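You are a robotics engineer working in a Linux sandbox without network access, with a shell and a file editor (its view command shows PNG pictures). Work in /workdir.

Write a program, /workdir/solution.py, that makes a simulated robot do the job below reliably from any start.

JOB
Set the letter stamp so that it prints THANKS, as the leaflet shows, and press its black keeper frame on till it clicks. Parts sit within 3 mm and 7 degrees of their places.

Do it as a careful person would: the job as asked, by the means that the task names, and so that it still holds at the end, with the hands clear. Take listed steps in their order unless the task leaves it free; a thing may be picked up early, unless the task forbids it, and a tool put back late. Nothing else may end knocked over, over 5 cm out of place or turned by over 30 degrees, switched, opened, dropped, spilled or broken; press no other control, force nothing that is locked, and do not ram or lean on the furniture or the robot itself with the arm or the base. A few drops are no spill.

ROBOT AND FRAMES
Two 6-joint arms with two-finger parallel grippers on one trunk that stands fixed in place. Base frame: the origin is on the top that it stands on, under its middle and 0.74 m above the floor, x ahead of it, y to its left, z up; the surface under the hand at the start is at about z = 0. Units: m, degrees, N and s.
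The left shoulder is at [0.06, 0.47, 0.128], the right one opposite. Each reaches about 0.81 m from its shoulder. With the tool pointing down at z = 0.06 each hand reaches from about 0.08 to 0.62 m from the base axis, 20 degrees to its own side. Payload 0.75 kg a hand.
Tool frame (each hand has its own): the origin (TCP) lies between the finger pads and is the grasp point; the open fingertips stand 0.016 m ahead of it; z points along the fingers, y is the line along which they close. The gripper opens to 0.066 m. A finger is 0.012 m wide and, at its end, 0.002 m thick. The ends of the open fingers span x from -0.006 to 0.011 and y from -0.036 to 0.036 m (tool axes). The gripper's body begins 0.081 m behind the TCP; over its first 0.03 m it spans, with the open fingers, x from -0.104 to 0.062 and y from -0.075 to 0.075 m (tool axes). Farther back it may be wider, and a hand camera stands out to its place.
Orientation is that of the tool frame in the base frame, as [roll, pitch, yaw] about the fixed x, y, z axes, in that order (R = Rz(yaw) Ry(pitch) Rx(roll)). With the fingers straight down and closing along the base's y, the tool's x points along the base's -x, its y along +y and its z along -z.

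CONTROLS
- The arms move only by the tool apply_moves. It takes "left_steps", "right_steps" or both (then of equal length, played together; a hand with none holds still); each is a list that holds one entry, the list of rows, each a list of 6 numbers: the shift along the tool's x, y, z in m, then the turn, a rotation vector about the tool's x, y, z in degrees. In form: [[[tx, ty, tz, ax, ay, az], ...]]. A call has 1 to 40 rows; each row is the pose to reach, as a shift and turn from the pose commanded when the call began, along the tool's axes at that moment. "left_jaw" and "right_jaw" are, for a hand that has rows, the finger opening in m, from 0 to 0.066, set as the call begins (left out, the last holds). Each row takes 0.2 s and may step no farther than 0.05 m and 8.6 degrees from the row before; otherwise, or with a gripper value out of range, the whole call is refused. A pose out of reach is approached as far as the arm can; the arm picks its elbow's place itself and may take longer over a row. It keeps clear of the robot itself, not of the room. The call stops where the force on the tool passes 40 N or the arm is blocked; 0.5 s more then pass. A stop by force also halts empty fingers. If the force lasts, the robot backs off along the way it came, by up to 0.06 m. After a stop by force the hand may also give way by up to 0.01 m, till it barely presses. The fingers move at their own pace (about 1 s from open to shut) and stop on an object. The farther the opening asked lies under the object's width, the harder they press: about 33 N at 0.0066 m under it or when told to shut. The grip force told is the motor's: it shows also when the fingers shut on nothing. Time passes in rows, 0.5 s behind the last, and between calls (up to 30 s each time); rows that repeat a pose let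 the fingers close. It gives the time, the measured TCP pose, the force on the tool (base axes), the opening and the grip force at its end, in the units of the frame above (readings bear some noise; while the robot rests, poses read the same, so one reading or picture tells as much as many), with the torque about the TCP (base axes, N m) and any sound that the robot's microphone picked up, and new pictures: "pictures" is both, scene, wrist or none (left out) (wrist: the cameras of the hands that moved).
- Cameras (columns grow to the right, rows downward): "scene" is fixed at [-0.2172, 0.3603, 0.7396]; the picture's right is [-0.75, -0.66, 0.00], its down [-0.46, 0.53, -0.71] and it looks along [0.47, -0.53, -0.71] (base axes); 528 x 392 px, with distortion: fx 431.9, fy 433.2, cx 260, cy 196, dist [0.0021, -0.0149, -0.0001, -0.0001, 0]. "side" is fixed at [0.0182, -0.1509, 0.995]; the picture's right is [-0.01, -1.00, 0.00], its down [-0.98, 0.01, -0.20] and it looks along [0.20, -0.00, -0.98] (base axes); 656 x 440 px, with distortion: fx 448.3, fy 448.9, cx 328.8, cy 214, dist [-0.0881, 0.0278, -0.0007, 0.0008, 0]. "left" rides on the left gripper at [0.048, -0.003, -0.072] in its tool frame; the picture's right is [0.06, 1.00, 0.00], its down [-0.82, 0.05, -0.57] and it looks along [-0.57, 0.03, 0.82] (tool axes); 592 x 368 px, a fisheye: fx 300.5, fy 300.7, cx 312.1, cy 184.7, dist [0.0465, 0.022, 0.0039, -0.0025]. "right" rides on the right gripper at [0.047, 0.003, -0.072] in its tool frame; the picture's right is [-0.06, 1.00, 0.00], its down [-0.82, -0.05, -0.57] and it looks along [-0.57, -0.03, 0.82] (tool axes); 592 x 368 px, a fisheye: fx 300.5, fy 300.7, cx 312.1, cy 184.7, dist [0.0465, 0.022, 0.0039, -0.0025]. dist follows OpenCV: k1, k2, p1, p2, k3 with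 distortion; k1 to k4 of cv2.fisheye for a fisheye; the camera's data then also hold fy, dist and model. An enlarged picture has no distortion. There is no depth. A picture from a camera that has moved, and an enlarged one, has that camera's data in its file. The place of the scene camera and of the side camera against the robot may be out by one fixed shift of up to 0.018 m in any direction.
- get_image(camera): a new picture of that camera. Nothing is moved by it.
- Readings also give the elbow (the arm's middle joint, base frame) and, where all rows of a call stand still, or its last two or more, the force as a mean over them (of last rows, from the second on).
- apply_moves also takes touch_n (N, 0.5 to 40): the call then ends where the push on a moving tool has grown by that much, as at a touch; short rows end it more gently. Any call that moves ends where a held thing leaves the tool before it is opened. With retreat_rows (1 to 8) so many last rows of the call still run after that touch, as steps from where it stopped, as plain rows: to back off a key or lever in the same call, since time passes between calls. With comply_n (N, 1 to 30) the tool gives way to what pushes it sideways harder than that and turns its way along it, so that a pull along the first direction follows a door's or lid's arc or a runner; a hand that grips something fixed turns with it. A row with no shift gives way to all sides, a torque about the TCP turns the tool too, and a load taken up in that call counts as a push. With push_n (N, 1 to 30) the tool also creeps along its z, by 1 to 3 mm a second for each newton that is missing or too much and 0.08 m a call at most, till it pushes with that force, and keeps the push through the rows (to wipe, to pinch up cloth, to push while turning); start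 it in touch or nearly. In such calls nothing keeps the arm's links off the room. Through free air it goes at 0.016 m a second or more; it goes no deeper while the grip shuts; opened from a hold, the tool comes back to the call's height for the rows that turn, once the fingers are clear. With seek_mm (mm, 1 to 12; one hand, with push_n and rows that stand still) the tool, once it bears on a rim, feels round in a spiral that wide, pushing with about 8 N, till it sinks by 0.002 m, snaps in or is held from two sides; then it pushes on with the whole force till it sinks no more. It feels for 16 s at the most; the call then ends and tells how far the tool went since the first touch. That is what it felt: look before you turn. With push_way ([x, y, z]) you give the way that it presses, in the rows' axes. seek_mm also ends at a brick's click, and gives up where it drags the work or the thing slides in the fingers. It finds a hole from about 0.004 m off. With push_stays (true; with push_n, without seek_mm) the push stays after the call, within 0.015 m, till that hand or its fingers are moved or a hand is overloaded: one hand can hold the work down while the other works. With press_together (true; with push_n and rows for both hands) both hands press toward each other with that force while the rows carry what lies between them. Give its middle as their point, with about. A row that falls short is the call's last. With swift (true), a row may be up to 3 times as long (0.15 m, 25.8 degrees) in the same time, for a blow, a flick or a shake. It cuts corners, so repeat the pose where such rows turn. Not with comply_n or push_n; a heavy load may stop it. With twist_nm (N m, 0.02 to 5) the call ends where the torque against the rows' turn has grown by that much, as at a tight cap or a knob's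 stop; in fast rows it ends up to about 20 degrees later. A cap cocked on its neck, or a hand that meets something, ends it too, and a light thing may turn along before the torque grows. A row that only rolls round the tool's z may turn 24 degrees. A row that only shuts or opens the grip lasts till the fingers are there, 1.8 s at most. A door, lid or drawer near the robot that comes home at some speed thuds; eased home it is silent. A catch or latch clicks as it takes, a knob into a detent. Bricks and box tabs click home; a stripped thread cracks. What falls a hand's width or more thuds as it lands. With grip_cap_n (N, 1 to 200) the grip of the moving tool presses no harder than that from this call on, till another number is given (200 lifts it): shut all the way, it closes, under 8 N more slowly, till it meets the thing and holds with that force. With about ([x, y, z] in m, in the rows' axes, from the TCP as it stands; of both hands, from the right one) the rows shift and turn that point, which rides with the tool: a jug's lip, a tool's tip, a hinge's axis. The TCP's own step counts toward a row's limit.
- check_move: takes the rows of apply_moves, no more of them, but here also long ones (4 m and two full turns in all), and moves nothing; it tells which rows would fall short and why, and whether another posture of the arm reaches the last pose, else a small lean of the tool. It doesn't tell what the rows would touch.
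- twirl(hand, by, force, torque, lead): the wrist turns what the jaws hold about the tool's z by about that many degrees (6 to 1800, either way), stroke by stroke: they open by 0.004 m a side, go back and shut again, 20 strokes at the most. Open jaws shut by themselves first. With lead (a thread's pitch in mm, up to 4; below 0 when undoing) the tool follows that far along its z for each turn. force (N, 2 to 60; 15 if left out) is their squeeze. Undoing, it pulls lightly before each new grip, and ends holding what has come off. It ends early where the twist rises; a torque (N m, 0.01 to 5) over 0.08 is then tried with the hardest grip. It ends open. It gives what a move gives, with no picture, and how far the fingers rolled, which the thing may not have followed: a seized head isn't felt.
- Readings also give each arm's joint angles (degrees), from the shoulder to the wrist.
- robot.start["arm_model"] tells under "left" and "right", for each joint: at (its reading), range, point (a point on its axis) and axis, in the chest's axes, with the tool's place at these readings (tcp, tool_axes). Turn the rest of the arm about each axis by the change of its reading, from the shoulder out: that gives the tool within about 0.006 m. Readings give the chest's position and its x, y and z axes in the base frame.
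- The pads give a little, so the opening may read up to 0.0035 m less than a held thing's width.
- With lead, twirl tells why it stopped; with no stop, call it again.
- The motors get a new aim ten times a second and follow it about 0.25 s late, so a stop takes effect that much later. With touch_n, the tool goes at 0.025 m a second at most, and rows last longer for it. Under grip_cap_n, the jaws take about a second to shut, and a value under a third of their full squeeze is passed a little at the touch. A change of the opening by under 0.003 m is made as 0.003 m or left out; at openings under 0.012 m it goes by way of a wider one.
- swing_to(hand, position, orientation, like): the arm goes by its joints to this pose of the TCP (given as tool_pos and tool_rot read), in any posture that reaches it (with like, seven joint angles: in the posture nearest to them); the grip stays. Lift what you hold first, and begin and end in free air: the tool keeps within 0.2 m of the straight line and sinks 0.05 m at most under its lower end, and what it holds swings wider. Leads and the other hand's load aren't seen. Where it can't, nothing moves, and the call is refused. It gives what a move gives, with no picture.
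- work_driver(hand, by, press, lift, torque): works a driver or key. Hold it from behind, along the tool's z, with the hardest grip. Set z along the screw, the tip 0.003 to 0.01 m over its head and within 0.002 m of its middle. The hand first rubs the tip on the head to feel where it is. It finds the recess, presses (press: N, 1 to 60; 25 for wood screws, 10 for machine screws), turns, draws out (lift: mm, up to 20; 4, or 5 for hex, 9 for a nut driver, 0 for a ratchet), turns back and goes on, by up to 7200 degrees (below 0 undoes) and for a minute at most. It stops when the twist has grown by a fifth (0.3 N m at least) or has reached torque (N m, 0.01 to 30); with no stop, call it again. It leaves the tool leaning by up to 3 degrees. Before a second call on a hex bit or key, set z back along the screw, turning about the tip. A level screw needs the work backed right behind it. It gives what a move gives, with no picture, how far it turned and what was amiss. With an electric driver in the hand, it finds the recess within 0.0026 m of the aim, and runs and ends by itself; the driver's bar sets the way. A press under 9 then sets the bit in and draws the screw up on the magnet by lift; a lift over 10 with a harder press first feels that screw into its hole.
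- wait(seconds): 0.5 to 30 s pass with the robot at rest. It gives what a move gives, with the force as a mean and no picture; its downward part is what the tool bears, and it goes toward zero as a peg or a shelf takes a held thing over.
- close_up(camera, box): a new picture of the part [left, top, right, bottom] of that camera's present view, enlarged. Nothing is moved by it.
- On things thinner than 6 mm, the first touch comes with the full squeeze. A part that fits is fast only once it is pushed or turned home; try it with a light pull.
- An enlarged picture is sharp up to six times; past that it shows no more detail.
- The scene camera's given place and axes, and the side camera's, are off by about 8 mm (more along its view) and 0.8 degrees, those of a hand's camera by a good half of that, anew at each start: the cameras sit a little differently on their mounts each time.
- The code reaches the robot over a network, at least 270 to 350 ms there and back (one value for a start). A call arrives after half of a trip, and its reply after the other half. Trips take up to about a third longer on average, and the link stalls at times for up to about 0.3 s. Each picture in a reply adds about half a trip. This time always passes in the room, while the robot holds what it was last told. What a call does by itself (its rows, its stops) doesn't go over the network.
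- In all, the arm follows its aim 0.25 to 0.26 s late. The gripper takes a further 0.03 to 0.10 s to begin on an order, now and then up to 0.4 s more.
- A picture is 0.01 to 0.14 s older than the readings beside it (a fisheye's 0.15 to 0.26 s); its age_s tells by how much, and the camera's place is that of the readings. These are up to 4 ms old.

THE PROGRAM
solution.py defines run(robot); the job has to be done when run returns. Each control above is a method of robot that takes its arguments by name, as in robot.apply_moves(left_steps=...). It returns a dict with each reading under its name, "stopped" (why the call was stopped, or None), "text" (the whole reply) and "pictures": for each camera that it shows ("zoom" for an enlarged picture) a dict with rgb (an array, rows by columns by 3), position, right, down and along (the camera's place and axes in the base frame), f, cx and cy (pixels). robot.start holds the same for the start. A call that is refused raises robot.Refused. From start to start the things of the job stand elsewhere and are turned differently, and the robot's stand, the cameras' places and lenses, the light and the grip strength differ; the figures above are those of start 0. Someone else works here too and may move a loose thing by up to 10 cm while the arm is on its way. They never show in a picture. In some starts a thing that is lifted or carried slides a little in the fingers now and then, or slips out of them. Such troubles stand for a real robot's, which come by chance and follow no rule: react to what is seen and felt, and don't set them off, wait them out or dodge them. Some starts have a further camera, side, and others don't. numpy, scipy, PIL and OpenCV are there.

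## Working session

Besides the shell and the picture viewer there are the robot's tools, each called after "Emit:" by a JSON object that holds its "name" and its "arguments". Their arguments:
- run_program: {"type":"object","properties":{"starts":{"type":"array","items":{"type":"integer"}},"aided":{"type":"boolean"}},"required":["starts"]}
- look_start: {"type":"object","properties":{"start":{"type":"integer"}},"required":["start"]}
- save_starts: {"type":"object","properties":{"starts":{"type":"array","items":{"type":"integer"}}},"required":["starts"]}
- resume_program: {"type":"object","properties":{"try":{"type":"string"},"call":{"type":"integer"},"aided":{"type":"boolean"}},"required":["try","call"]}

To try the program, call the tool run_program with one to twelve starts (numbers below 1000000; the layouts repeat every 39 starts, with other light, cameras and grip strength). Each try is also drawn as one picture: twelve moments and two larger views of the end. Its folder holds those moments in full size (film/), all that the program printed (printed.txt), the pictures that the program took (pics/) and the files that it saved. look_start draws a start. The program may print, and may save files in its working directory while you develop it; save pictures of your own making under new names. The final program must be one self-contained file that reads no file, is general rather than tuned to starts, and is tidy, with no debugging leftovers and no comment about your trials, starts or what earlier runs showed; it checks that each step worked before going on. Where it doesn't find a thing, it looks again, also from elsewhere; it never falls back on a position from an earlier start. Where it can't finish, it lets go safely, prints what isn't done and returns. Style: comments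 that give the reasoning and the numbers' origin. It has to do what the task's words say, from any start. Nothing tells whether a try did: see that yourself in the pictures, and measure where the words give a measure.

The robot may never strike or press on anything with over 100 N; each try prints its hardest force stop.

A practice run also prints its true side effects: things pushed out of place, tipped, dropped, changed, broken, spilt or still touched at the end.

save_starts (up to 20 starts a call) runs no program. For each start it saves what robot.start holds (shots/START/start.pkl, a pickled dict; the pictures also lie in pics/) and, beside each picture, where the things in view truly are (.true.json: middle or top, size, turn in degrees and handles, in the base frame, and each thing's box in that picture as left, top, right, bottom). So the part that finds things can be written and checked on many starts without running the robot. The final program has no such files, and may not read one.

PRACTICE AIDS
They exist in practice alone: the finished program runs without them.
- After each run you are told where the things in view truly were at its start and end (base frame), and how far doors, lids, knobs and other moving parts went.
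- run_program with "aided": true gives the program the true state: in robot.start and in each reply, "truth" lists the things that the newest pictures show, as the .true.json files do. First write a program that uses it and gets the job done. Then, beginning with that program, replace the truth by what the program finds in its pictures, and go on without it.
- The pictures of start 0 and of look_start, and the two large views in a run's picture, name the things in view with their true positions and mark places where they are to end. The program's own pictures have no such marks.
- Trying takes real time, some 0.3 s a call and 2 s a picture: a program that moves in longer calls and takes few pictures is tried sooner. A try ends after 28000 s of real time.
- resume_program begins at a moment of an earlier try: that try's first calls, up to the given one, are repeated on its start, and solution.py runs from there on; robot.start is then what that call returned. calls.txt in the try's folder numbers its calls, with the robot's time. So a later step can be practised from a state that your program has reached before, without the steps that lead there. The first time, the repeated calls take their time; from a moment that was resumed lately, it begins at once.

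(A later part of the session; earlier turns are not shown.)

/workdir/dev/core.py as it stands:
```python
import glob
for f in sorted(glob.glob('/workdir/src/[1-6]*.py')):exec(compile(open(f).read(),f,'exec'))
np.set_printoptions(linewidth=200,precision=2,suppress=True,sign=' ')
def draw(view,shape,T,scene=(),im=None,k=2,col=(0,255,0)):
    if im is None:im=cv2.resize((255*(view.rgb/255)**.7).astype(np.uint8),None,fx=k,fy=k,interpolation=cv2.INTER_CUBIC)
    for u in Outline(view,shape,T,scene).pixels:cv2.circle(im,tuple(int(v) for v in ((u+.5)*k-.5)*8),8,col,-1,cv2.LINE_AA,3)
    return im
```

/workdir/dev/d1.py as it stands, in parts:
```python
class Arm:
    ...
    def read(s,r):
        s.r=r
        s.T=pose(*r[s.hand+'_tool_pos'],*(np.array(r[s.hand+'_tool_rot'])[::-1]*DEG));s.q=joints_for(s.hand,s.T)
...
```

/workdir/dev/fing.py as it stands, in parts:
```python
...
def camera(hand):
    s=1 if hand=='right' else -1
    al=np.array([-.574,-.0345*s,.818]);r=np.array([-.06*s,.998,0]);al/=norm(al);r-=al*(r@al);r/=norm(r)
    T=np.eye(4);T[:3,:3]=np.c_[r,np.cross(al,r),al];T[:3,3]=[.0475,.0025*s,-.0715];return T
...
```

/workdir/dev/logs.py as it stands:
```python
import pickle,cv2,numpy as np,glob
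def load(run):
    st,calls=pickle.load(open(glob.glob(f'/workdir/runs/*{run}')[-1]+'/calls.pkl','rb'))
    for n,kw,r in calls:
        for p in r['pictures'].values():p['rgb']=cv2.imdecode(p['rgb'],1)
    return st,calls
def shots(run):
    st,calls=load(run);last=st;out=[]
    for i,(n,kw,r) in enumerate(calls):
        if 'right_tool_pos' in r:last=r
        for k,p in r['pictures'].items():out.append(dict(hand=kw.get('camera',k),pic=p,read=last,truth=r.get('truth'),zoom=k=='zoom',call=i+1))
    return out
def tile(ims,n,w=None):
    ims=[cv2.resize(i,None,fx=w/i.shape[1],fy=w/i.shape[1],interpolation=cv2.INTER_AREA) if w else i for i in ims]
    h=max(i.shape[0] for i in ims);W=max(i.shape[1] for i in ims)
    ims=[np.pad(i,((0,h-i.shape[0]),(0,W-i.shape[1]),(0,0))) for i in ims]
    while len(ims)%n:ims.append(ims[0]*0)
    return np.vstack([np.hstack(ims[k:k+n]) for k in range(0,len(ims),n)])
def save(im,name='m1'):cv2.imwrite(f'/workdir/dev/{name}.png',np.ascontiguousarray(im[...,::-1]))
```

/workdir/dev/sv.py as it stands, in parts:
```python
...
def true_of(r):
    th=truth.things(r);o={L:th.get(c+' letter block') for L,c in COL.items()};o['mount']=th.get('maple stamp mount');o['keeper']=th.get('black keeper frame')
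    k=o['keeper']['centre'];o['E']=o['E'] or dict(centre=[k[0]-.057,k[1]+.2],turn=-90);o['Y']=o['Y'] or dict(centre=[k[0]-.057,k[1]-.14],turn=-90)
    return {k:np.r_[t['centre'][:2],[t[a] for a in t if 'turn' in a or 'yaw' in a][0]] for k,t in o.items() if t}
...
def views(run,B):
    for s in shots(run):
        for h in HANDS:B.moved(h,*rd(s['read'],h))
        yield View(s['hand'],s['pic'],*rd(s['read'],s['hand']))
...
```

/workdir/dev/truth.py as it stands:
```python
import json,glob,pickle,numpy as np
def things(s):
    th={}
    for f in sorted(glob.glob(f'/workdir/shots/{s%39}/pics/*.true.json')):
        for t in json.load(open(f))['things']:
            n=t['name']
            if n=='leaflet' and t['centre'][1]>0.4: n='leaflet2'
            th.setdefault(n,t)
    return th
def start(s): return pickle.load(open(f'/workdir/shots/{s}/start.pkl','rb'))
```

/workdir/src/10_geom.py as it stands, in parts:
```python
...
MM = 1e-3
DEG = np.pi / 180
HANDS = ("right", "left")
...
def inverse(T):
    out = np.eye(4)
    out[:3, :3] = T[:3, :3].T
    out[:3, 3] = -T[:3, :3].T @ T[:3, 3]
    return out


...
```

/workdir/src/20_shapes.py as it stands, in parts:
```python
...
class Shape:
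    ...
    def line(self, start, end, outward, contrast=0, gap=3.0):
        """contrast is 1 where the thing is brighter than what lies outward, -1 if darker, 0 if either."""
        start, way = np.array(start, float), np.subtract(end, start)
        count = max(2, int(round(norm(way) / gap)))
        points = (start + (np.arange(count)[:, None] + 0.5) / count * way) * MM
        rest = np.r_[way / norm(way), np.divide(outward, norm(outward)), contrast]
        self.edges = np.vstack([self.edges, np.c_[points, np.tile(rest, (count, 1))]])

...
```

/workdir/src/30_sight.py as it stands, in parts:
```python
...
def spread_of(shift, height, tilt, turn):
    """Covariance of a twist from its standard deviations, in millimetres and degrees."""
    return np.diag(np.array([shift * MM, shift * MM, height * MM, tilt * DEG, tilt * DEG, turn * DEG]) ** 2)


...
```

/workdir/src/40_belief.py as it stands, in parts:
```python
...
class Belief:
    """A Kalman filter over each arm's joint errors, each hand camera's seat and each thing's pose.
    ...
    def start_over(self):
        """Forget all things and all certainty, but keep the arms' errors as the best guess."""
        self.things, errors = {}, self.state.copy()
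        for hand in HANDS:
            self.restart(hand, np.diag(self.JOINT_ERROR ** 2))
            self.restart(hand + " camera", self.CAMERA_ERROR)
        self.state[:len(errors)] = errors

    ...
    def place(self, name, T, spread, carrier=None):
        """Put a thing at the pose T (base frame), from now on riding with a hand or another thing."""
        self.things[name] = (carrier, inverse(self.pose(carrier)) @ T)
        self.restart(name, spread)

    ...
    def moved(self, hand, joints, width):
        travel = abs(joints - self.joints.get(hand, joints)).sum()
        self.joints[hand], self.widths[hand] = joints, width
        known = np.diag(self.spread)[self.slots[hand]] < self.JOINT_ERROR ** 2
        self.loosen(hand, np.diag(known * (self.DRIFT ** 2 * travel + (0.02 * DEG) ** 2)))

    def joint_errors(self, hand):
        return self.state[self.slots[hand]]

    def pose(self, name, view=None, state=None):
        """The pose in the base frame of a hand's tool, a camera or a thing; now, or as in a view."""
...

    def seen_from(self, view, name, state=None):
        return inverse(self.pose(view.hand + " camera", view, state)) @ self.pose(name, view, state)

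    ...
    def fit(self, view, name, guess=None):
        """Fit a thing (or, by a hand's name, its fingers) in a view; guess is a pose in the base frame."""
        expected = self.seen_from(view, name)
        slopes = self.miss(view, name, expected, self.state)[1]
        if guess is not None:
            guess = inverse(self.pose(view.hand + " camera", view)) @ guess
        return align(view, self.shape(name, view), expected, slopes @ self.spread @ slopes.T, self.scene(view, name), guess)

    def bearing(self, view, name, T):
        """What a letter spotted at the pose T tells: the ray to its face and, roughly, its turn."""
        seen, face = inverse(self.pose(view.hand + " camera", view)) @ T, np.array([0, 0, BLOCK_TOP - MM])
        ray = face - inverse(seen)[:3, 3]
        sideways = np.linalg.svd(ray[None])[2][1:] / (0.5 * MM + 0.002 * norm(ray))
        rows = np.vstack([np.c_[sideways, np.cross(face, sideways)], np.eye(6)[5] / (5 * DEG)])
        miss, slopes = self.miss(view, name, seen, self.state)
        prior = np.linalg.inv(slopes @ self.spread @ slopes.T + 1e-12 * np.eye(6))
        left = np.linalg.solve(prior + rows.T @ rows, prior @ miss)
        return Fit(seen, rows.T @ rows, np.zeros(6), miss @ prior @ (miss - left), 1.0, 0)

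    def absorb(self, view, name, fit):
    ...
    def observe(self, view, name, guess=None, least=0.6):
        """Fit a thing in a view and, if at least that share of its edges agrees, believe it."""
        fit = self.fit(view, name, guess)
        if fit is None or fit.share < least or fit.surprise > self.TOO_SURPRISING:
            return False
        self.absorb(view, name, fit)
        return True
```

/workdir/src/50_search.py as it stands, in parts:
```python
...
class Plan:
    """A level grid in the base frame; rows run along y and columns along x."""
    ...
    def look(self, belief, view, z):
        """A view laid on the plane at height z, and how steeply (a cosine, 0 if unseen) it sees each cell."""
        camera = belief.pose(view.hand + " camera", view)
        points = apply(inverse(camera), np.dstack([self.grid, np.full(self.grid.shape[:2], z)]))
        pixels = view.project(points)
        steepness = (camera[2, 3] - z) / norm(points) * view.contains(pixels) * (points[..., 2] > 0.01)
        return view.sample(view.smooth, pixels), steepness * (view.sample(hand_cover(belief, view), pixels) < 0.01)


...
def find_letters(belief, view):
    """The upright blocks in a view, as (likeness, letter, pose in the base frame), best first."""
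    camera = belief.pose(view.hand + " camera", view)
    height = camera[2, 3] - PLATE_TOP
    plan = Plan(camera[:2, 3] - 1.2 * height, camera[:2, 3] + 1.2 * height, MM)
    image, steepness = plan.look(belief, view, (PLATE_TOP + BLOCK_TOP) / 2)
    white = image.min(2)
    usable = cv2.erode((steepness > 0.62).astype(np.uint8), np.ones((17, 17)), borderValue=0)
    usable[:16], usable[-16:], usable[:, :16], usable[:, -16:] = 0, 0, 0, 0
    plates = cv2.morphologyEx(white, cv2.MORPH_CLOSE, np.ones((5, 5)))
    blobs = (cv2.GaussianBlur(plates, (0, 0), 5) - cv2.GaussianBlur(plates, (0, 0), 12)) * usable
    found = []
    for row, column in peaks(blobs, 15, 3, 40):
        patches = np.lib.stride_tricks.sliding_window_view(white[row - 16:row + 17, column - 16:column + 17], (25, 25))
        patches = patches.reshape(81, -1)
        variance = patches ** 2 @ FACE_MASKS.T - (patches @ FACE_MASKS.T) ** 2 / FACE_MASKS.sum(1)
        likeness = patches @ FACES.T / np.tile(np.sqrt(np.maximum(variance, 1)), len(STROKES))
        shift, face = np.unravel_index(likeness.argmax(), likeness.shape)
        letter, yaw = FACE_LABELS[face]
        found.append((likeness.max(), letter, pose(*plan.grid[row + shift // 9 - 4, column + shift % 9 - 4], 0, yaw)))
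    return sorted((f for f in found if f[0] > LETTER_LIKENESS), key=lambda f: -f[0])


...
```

```bash
cd /workdir; python - <<'E'
p='src/40_belief.py';s=open(p).read()
s=s.replace('''        if guess is not None:
            guess = inverse(self.pose(view.hand + " camera", view)) @ guess
''','').replace("guess is a pose in the base frame.","guess is in the camera's frame.")
s=s.replace('''    def bearing(self, view, name, T):
        """What a letter spotted at the pose T tells: the ray to its face and, roughly, its turn."""
        seen, face = inverse(self.pose(view.hand + " camera", view)) @ T, np.array([0, 0, BLOCK_TOP - MM])
''','''    def bearing(self, view, name, seen):
        """What a letter spotted from afar (camera's frame) tells: the ray to its face and, roughly, its turn."""
        face = np.array([0, 0, BLOCK_TOP - MM])
''')
s=s.replace('''    def seen_from(self''','''    def camera(self, view, state=None):
        return self.pose(view.hand + " camera", view, state)

    def seen_from(self''').replace('inverse(self.pose(view.hand + " camera", view, state))','inverse(self.camera(view, state))')
open(p,'w').write(s)
p='src/50_search.py';s=open(p).read()
s=s.replace('belief.pose(view.hand + " camera", view)','belief.camera(view)').replace("pose in the base frame), best","pose in the camera's frame), best")
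s=s.replace('''        found.append((likeness.max(), letter, pose(*plan.grid[row + shift // 9 - 4, column + shift % 9 - 4], 0, yaw)))''','''        place = plan.grid[row + shift // 9 - 4, column + shift % 9 - 4]
        found.append((likeness.max(), letter, inverse(camera) @ pose(*place, 0, yaw)))''')
open(p,'w').write(s)
E
cat > dev/t.py <<'E'
from sv import *
M=[]
for r in (2,5,35,37):
    B=Belief();tr=true_of(r);V=[v for i,v in zip(range(7),views(f'011_start{r}',B))]
    for k in range(2):
        B.start_over();line=[]
        for v in V:
            B.moved(v.hand,v.joints,v.width);B.observe(v,v.hand)
            for sc,L,T in find_letters(B,v):
                if sc<.8:continue
                if L not in B.things:B.place(L,B.camera(v)@T,spread_of(60,.1,.1,10))
                if L in SAME_UPSIDE_DOWN and T[:3,0]@B.seen_from(v,L)[:3,0]<0:T=T@pose(yaw=np.pi)
                f=B.bearing(v,L,T);line.append('%s%.0f'%(L,f.surprise))
                if f.surprise<40:B.absorb(v,L,f)
        print(r,' '.join(line),'|',' '.join('%s%s'%(L,((B.pose(L)[:2,3]-tr[L][:2])*1e3).round().astype(int)) for L in B.things))
    for h in HANDS:print('    ',h,B.joint_errors(h)/DEG,np.sqrt(np.diag(B.spread))[B.slots[h]]/DEG)
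    P=Plan((-.02,-.48),(.62,.48),2*MM);ls=[P.look(B,v,.0) for v in V];st=np.array([l[1] for l in ls]);im=np.take_along_axis(np.array([l[0] for l in ls]),st.argmax(0)[None,...,None],0)[0]*(st.max(0)>.4)[...,None]
    M.append(im[::-1].astype(np.uint8))
save(tile(M,4))
E
cd dev; python t.py
```

```text
2 A0 T0 T1 A0 H0 Y0 Y1 H0 N0 K0 Y1 T0 H0 N0 S0 K0 T0 A0 | A[ 7  0] T[ 8  0] H[ 9  0] Y[ 8  0] N[ 9  0] K[ 8  0] S[ 8 -1]
2 A0 T0 A0 T0 Y0 H0 Y0 H0 N0 K0 H0 K0 T0 N0 S0 Y0 T0 | A[ 6  0] T[ 7  0] Y[ 8  0] H[ 9  1] N[ 8  0] K[ 7  0] S[ 9 -1]
     right [ 0.33  0.03 -0.03 -0.44 -2.22  1.82] [ 0.86  0.76  0.81  0.84  0.92  0.57]
     left [ 0.2   0.   -0.05 -0.69 -0.97  2.22] [ 0.85  0.76  0.83  1.13  1.21  0.73]
5 E0 A0 A1 T0 E0 N0 N0 Y0 H0 S0 Y0 K0 S0 A1 | E[ 0 -4] A[ 0 -4] T[-3 -6] N[ 0 -1] Y[-1 -2] H[ 0 -3] S[-1 -2] K[ 1 -1]
5 E0 A0 A0 T0 E0 N0 Y0 N0 H0 Y1 K0 Y0 S0 A0 | E[ 1 -3] A[ 1 -3] T[ 1 -4] N[ 0 -2] Y[ 0 -2] H[ 1 -3] K[ 2 -1] S[ 0 -2]
     right [ 0.27 -0.19 -0.1  -0.45  0.53 -0.77] [ 0.87  0.85  0.87  1.02  1.09  0.93]
     left [-0.2   0.22  0.16  1.42 -0.08 -1.91] [ 0.91  0.83  0.83  1.48  1.54  0.67]
35 A0 E0 E0 A0 A0 E0 K0 T0 H0 Y0 H5 T1 N0 A1 | A[-7  6] E[-7  6] K[-3 -2] T[-4 -1] H[-3  1] Y[-2  1] N[-5  0]
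35 A0 E0 E0 A0 A0 E0 K0 T0 Y0 H0 T0 N0 A1 | A[-5  4] E[-6  5] K[-6 -3] T[-6 -2] Y[-4 -1] H[-5  0] N[-6 -1]
     right [-0.74 -0.56 -0.62  3.05  3.11 -3.46] [ 0.83  0.92  0.89  1.27  1.29  0.6 ]
     left [ 0.11  0.23  0.3  -0.69  1.03 -0.1 ] [ 0.9   0.83  0.83  0.95  1.55  0.64]
37 T0 T2 E0 E0 A0 K0 Y0 Y1 K0 H0 S0 A0 N0 H0 S1 Y0 A1 | T[ 0  4] E[ 3  5] A[ 5  2] K[ 5  1] Y[ 4  0] H[ 6  0] S[ 6  0] N[ 6  1]
37 T0 T1 E0 A0 K0 Y0 Y0 S0 H0 K0 A0 H0 N0 A0 S0 Y0 | T[ 3  2] E[ 4  2] A[ 6  1] K[ 7  1] Y[ 6  1] S[ 8  1] H[ 7  1] N[ 7  2]
     right [ 0.3   0.13 -0.03 -1.12 -1.54  2.53] [ 0.91  0.79  0.85  0.91  0.93  0.82]
     left [-0.24  0.27  0.38  2.61 -1.5   3.1 ] [ 0.91  0.78  0.88  1.24  1.14  1.26]
```

View /workdir/dev/m1.png

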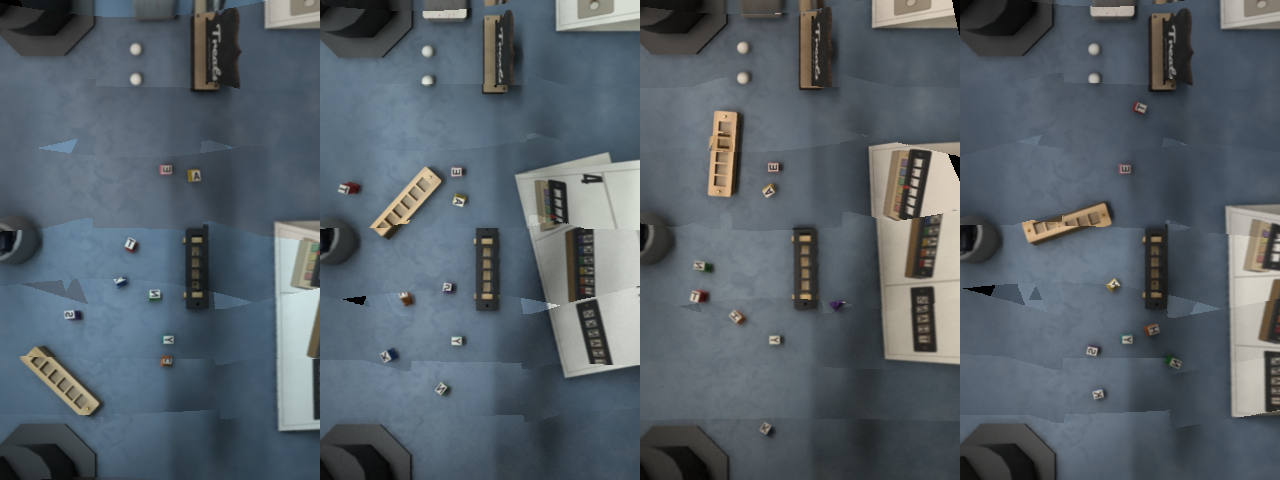

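```bash
cd /workdir; ls; ls src dev; wc -l src/*; cat src/10_geom.py src/20_shapes.py
```

```text
dev
pics
runs
shots
solution.py
src
start0
dev:
an4.py
an5.py
an6.py
base.py
c1.py
c2.py
core.py
d1.py
e1.py
e2.py
e3.py
e4.py
fing.py
fing2.py
lay.py
lay.txt
let.py
lm.py
logs.py
m1.png
m2.png
m_block.py
m_block2.py
m_mount.py
meas.py
mont.py
plot.py
reach.py
rec.py
sv.py
t.py
truth.py

src:
10_geom.py
20_shapes.py
30_sight.py
40_belief.py
50_search.py
  116 src/10_geom.py
  129 src/20_shapes.py
  142 src/30_sight.py
  133 src/40_belief.py
   96 src/50_search.py
  616 total
from collections import namedtuple
from functools import lru_cache

import cv2
import numpy as np
from scipy.spatial import ConvexHull
from scipy.spatial.transform import Rotation

MM = 1e-3
DEG = np.pi / 180
HANDS = ("right", "left")


# ---------------------------------------------------------------- poses (4 x 4)

def pose(x=0.0, y=0.0, z=0.0, yaw=0.0, pitch=0.0, roll=0.0):
    """A shift, then Rz(yaw) Ry(pitch) Rx(roll); metres and radians."""
    cy, sy, cp, sp, cr, sr = np.cos(yaw), np.sin(yaw), np.cos(pitch), np.sin(pitch), np.cos(roll), np.sin(roll)
    return np.array([[cy * cp, cy * sp * sr - sy * cr, cy * sp * cr + sy * sr, x],
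                     [sy * cp, sy * sp * sr + cy * cr, sy * sp * cr - cy * sr, y],
                     [-sp, cp * sr, cp * cr, z],
                     [0.0, 0.0, 0.0, 1.0]])


def inverse(T):
    out = np.eye(4)
    out[:3, :3] = T[:3, :3].T
    out[:3, 3] = -T[:3, :3].T @ T[:3, 3]
    return out


def apply(T, points):
    return np.asarray(points) @ T[:3, :3].T + T[:3, 3]


def from_twist(v):
    """The pose with shift v[:3] and rotation vector v[3:]."""
    T = np.eye(4)
    T[:3, :3] = cv2.Rodrigues(np.array(v[3:], float))[0]
    T[:3, 3] = v[:3]
    return T


def to_twist(T):
    return np.r_[T[:3, 3], Rotation.from_matrix(T[:3, :3]).as_rotvec()]


def raised(T, dz):
    return pose(z=dz) @ T


def yaw_of(T):
    return np.arctan2(T[1, 0], T[0, 0])


def lean_of(T):
    """Angle between the pose's z axis and the vertical, either way up."""
    return np.arccos(min(1.0, abs(T[2, 2])))


def norm(v):
    return np.linalg.norm(v, axis=-1)


DOWN = pose(pitch=np.pi)      # fingers down, the hand camera looking along +x


# ---------------------------------------------------------------- the arms

# Link lengths and ranges as robot.start["arm_model"] gives them. Joints are counted
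# here in one sense for both arms: base, shoulder, elbow, forearm roll, wrist, hand roll.
SHOULDER = {"left": np.array([0.06, 0.47, 0.128]), "right": np.array([0.06, -0.47, 0.128])}
UPPER_ARM, ELBOW_OFFSET, FOREARM, HAND = 0.3, 0.0596, 0.3, 0.2
# The ranges less a margin for the friction lead. The elbow also stays clear of the
# stretched arm (11 degrees), where a millimetre of reach takes degrees of bend.
JOINT_MIN = np.array([-170, -100, 27, -80, 15, -171]) * DEG
JOINT_MAX = np.array([170, 66, 170, 80, 122, 171]) * DEG


def tool_pose(hand, q):
    upper = pose(*SHOULDER[hand], q[0], q[1])
    fore = upper @ pose(ELBOW_OFFSET, 0, UPPER_ARM, 0, q[2])
    return fore @ pose(0, 0, FOREARM, q[3], q[4]) @ pose(0, 0, HAND, q[5])


def joints_for(hand, T):
    """Elbow-up joints for a tool pose; the arm is stretched toward one out of reach."""
    wrist = T[:3, 3] - HAND * T[:3, 2] - SHOULDER[hand]
    link, kink = np.hypot(UPPER_ARM, ELBOW_OFFSET), np.arctan2(ELBOW_OFFSET, UPPER_ARM)
    bend = np.arccos(np.clip((wrist @ wrist - link ** 2 - FOREARM ** 2) / (2 * link * FOREARM), -1, 1))
    base = np.arctan2(wrist[1], wrist[0])
    shoulder = (np.arctan2(np.hypot(wrist[0], wrist[1]), wrist[2]) - kink
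                - np.arctan2(FOREARM * np.sin(bend), link + FOREARM * np.cos(bend)))
    M = pose(yaw=base, pitch=shoulder + bend + kink)[:3, :3].T @ T[:3, :3]
    return np.array([base, shoulder, bend + kink, np.arctan2(M[1, 2], M[0, 2]),
                     np.arccos(np.clip(M[2, 2], -1, 1)), np.arctan2(M[2, 1], -M[2, 0])])


def path_between(hand, start, goal, step=0.025, turn=5 * DEG):
    """Tool poses from start to goal. The tool goes on an arc round the shoulder (a straight
    line over short ways) and turns as the joints do, so the hand roll never passes its end."""
    q0, q1 = joints_for(hand, start), joints_for(hand, goal)
    ends = np.array([start[:3, 3], goal[:3, 3]]) - SHOULDER[hand]
    polar = np.c_[np.arctan2(ends[:, 1], ends[:, 0]), norm(ends[:, :2]), ends[:, 2]]
    change = polar[1] - polar[0]
    length = norm(change * [polar[:, 1].max(), 1, 1])
    dq = q1 - q0
    swing = abs(dq[0] - dq[5]) + abs(dq[3]) + abs(dq[1] + dq[2] + dq[4])
    count = int(np.ceil(max(length / step, swing / turn, abs(dq[5]) / (1.5 * turn), 1)))
    poses = []
    for share in np.arange(1, count + 1) / count:
        angle, radius, height = polar[0] + share * change
        T = tool_pose(hand, q0 + share * dq)
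        T[:3, 3] = SHOULDER[hand] + [radius * np.cos(angle), radius * np.sin(angle), height]
        poses.append(T)
    return poses


# ---------------------------------------------------------------- shapes (given in millimetres)

class Shape:
    """A thing in its own frame: points along its edges, and convex solids that hide what is behind."""

    def __init__(self):
        self.edges = np.zeros((0, 10))      # point, way along, way outward, contrast
        self.solids = []                    # the planes of each
        self.corners = []                   # and its corners

    def line(self, start, end, outward, contrast=0, gap=3.0):
        """contrast is 1 where the thing is brighter than what lies outward, -1 if darker, 0 if either."""
        start, way = np.array(start, float), np.subtract(end, start)
        count = max(2, int(round(norm(way) / gap)))
        points = (start + (np.arange(count)[:, None] + 0.5) / count * way) * MM
        rest = np.r_[way / norm(way), np.divide(outward, norm(outward)), contrast]
        self.edges = np.vstack([self.edges, np.c_[points, np.tile(rest, (count, 1))]])

    def rim(self, x, length, width, z, contrast=0, corner=0.5, hole=False, gap=3.0):
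        """A level rectangle round (x, 0), without its rounded corners."""
        a, b, out = length / 2, width / 2, -1 if hole else 1
        for s in (-1, 1):
            self.line((x - a + corner, s * b, z), (x + a - corner, s * b, z), (0, s * out, 0), contrast, gap)
            self.line((x + s * a, corner - b, z), (x + s * a, b - corner, z), (s * out, 0, 0), contrast, gap)

    def solid(self, corners):
        corners = np.array(corners) * MM
        planes = np.unique(ConvexHull(corners).equations.round(7), axis=0)
        self.solids.append(planes + [0, 0, 0, 0.05 * MM])      # a hair smaller, so its own edges show
        self.corners.append(corners)

    def box(self, x, y, length, width, bottom, top):
        self.solid([(x + a * length / 2, y + b * width / 2, z) for a in (-1, 1) for b in (-1, 1) for z in (bottom, top)])


# All sizes were measured in enlarged pictures. A block's letter has its top toward +y.
PLATE_TOP, BLOCK_TOP = 28.4 * MM, 30 * MM
MOUNT_TOP, POCKET_DEPTH, PIN_TOP = 25 * MM, 9 * MM, 31 * MM
KEEPER_REST, KEEPER_THICKNESS = 12 * MM, 6 * MM
POCKETS = np.array([55, 33, 11, -11, -33, -55])


def block_shape():
    shape = Shape()
    shape.rim(0, 14, 18, 28.2, contrast=1, gap=1.5)
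    for z in (2.6, 9):
        shape.rim(0, 18, 22, z, gap=2)
    for a in (-1, 1):
        for b in (-1, 1):
            shape.line((9 * a, 11 * b, 3), (9 * a, 11 * b, 8.6), (a, b, 0), gap=2)
    shape.box(0, 0, 18, 22, 2.6, 9)
    shape.box(0, 0, 15, 19, 0, 27.6)
    shape.box(0, 0, 14, 18, 27.6, 28.2)
    return shape


def mount_shape():
    shape = Shape()
    shape.rim(0, 166, 42, 25, contrast=1, corner=6, gap=4)
    shape.rim(0, 166, 42, 0, corner=6, gap=8)
    for x in POCKETS:
        shape.rim(x, 18.6, 22.6, 25, contrast=1, hole=True)
    shape.box(0, 0, 166, 42, 0, 25)
    return shape


def keeper_shape():
    shape = Shape()
    for z in (0, 6):
        shape.rim(0, 166, 42, z, corner=6, gap=5)
        for x in POCKETS:
            shape.rim(x, 17, 21, z, hole=True, gap=4)
    for s in (-1, 1):
        shape.box(0, s * 15.75, 166, 10.5, 0, 6)
        shape.box(s * 73.25, 0, 19.5, 42, 0, 6)
    for x in POCKETS[1:] + 11:
        shape.box(x, 0, 5, 42, 0, 6)
    return shape


BLOCK, MOUNT, KEEPER = block_shape(), mount_shape(), keeper_shape()

# The letters as seen from above, that is mirrored: strokes 2.4 mm wide within 10.8 x 14 mm.
STROKES = {
    "T": [[(-5, 5.8), (5, 5.8)], [(0, 6), (0, -7)]],
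    "H": [[(-4, 7), (-4, -7)], [(4, 7), (4, -7)], [(-4, 0), (4, 0)]],
    "A": [[(-4.2, -7), (0, 7), (4.2, -7)], [(-2.8, -2.8), (2.8, -2.8)]],
    "N": [[(-4.1, 7), (-4.1, -7), (4.1, 7), (4.1, -7)]],
    "K": [[(4, 7), (4, -7)], [(3, -0.5), (-4.2, 7)], [(1, 1.3), (-4.1, -7)]],
    "S": [[(-3, 4), (-1.6, 5.3), (0.2, 5.8), (2.4, 5.2), (3.8, 3), (3.2, 1.2), (1.7, 0.3), (-1.7, -0.3),
           (-3.2, -1.2), (-3.8, -3), (-2.4, -5.2), (-0.2, -5.8), (1.6, -5.3), (3, -4)]],
    "E": [[(-4.5, 5.8), (4, 5.8), (4, -5.8), (-4.5, -5.8)], [(4, 0), (-3, 0)]],
    "Y": [[(-4.1, 7), (0, -0.5), (4.1, 7)], [(0, 0), (0, -7)]],
}
WORD = "THANKS"               # in the leaflet's order; the first goes into the first of POCKETS
SAME_UPSIDE_DOWN = "HNS"


@lru_cache(maxsize=None)
def fingers_shape(opening):
    """Both fingers in the tool's frame at an opening in millimetres, as the hand cameras show them."""
    shape = Shape()
    for s in (-1, 1):
        def at(x, y, z):
            return np.array([x, s * (opening / 2 + y), z])
        back, front = at(9.4, 2.2, 15.5), at(-0.3, 0, 15.5)
        shape.line(back, at(16.9, 17.5, -21), (1, 0.5 * s, 0.5), contrast=-1)
        shape.line(front, at(-19.8, 5.4, -39), (-1, -s, 0), contrast=-1, gap=4)
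        shape.line(at(6.5, 0, 15.5), at(0.7, 0, 15.5), (0, -s, 0.5), contrast=-1, gap=1)
        shape.solid([at(x, y, 15.4) for x in (-0.2, 9.3) for y in (0.1, 2.1)]
                    + [at(x, y, -60) for x, y in ((-27, 7.6), (-27, 33), (24, 7.6), (24, 33))])
        shape.solid([at(x, y, z) for x, z in ((0, -30), (15, -31), (24, -41), (36, -70), (-27, -70)) for y in (5, 35)])
    return shape


def camera_in_tool(hand):
    """A hand camera's nominal pose in its tool's frame."""
    s = 1 if hand == "right" else -1
    along = np.array([-0.574, -0.0345 * s, 0.818])
    down = np.cross(along, [-0.06 * s, 0.998, 0])
    axes = np.array([np.cross(down, along), down, along])
    T = pose(47.5 * MM, 2.5 * s * MM, -71.5 * MM)
    T[:3, :3] = (axes / norm(axes)[:, None]).T
    return T


CAMERA = {hand: camera_in_tool(hand) for hand in HANDS}
```

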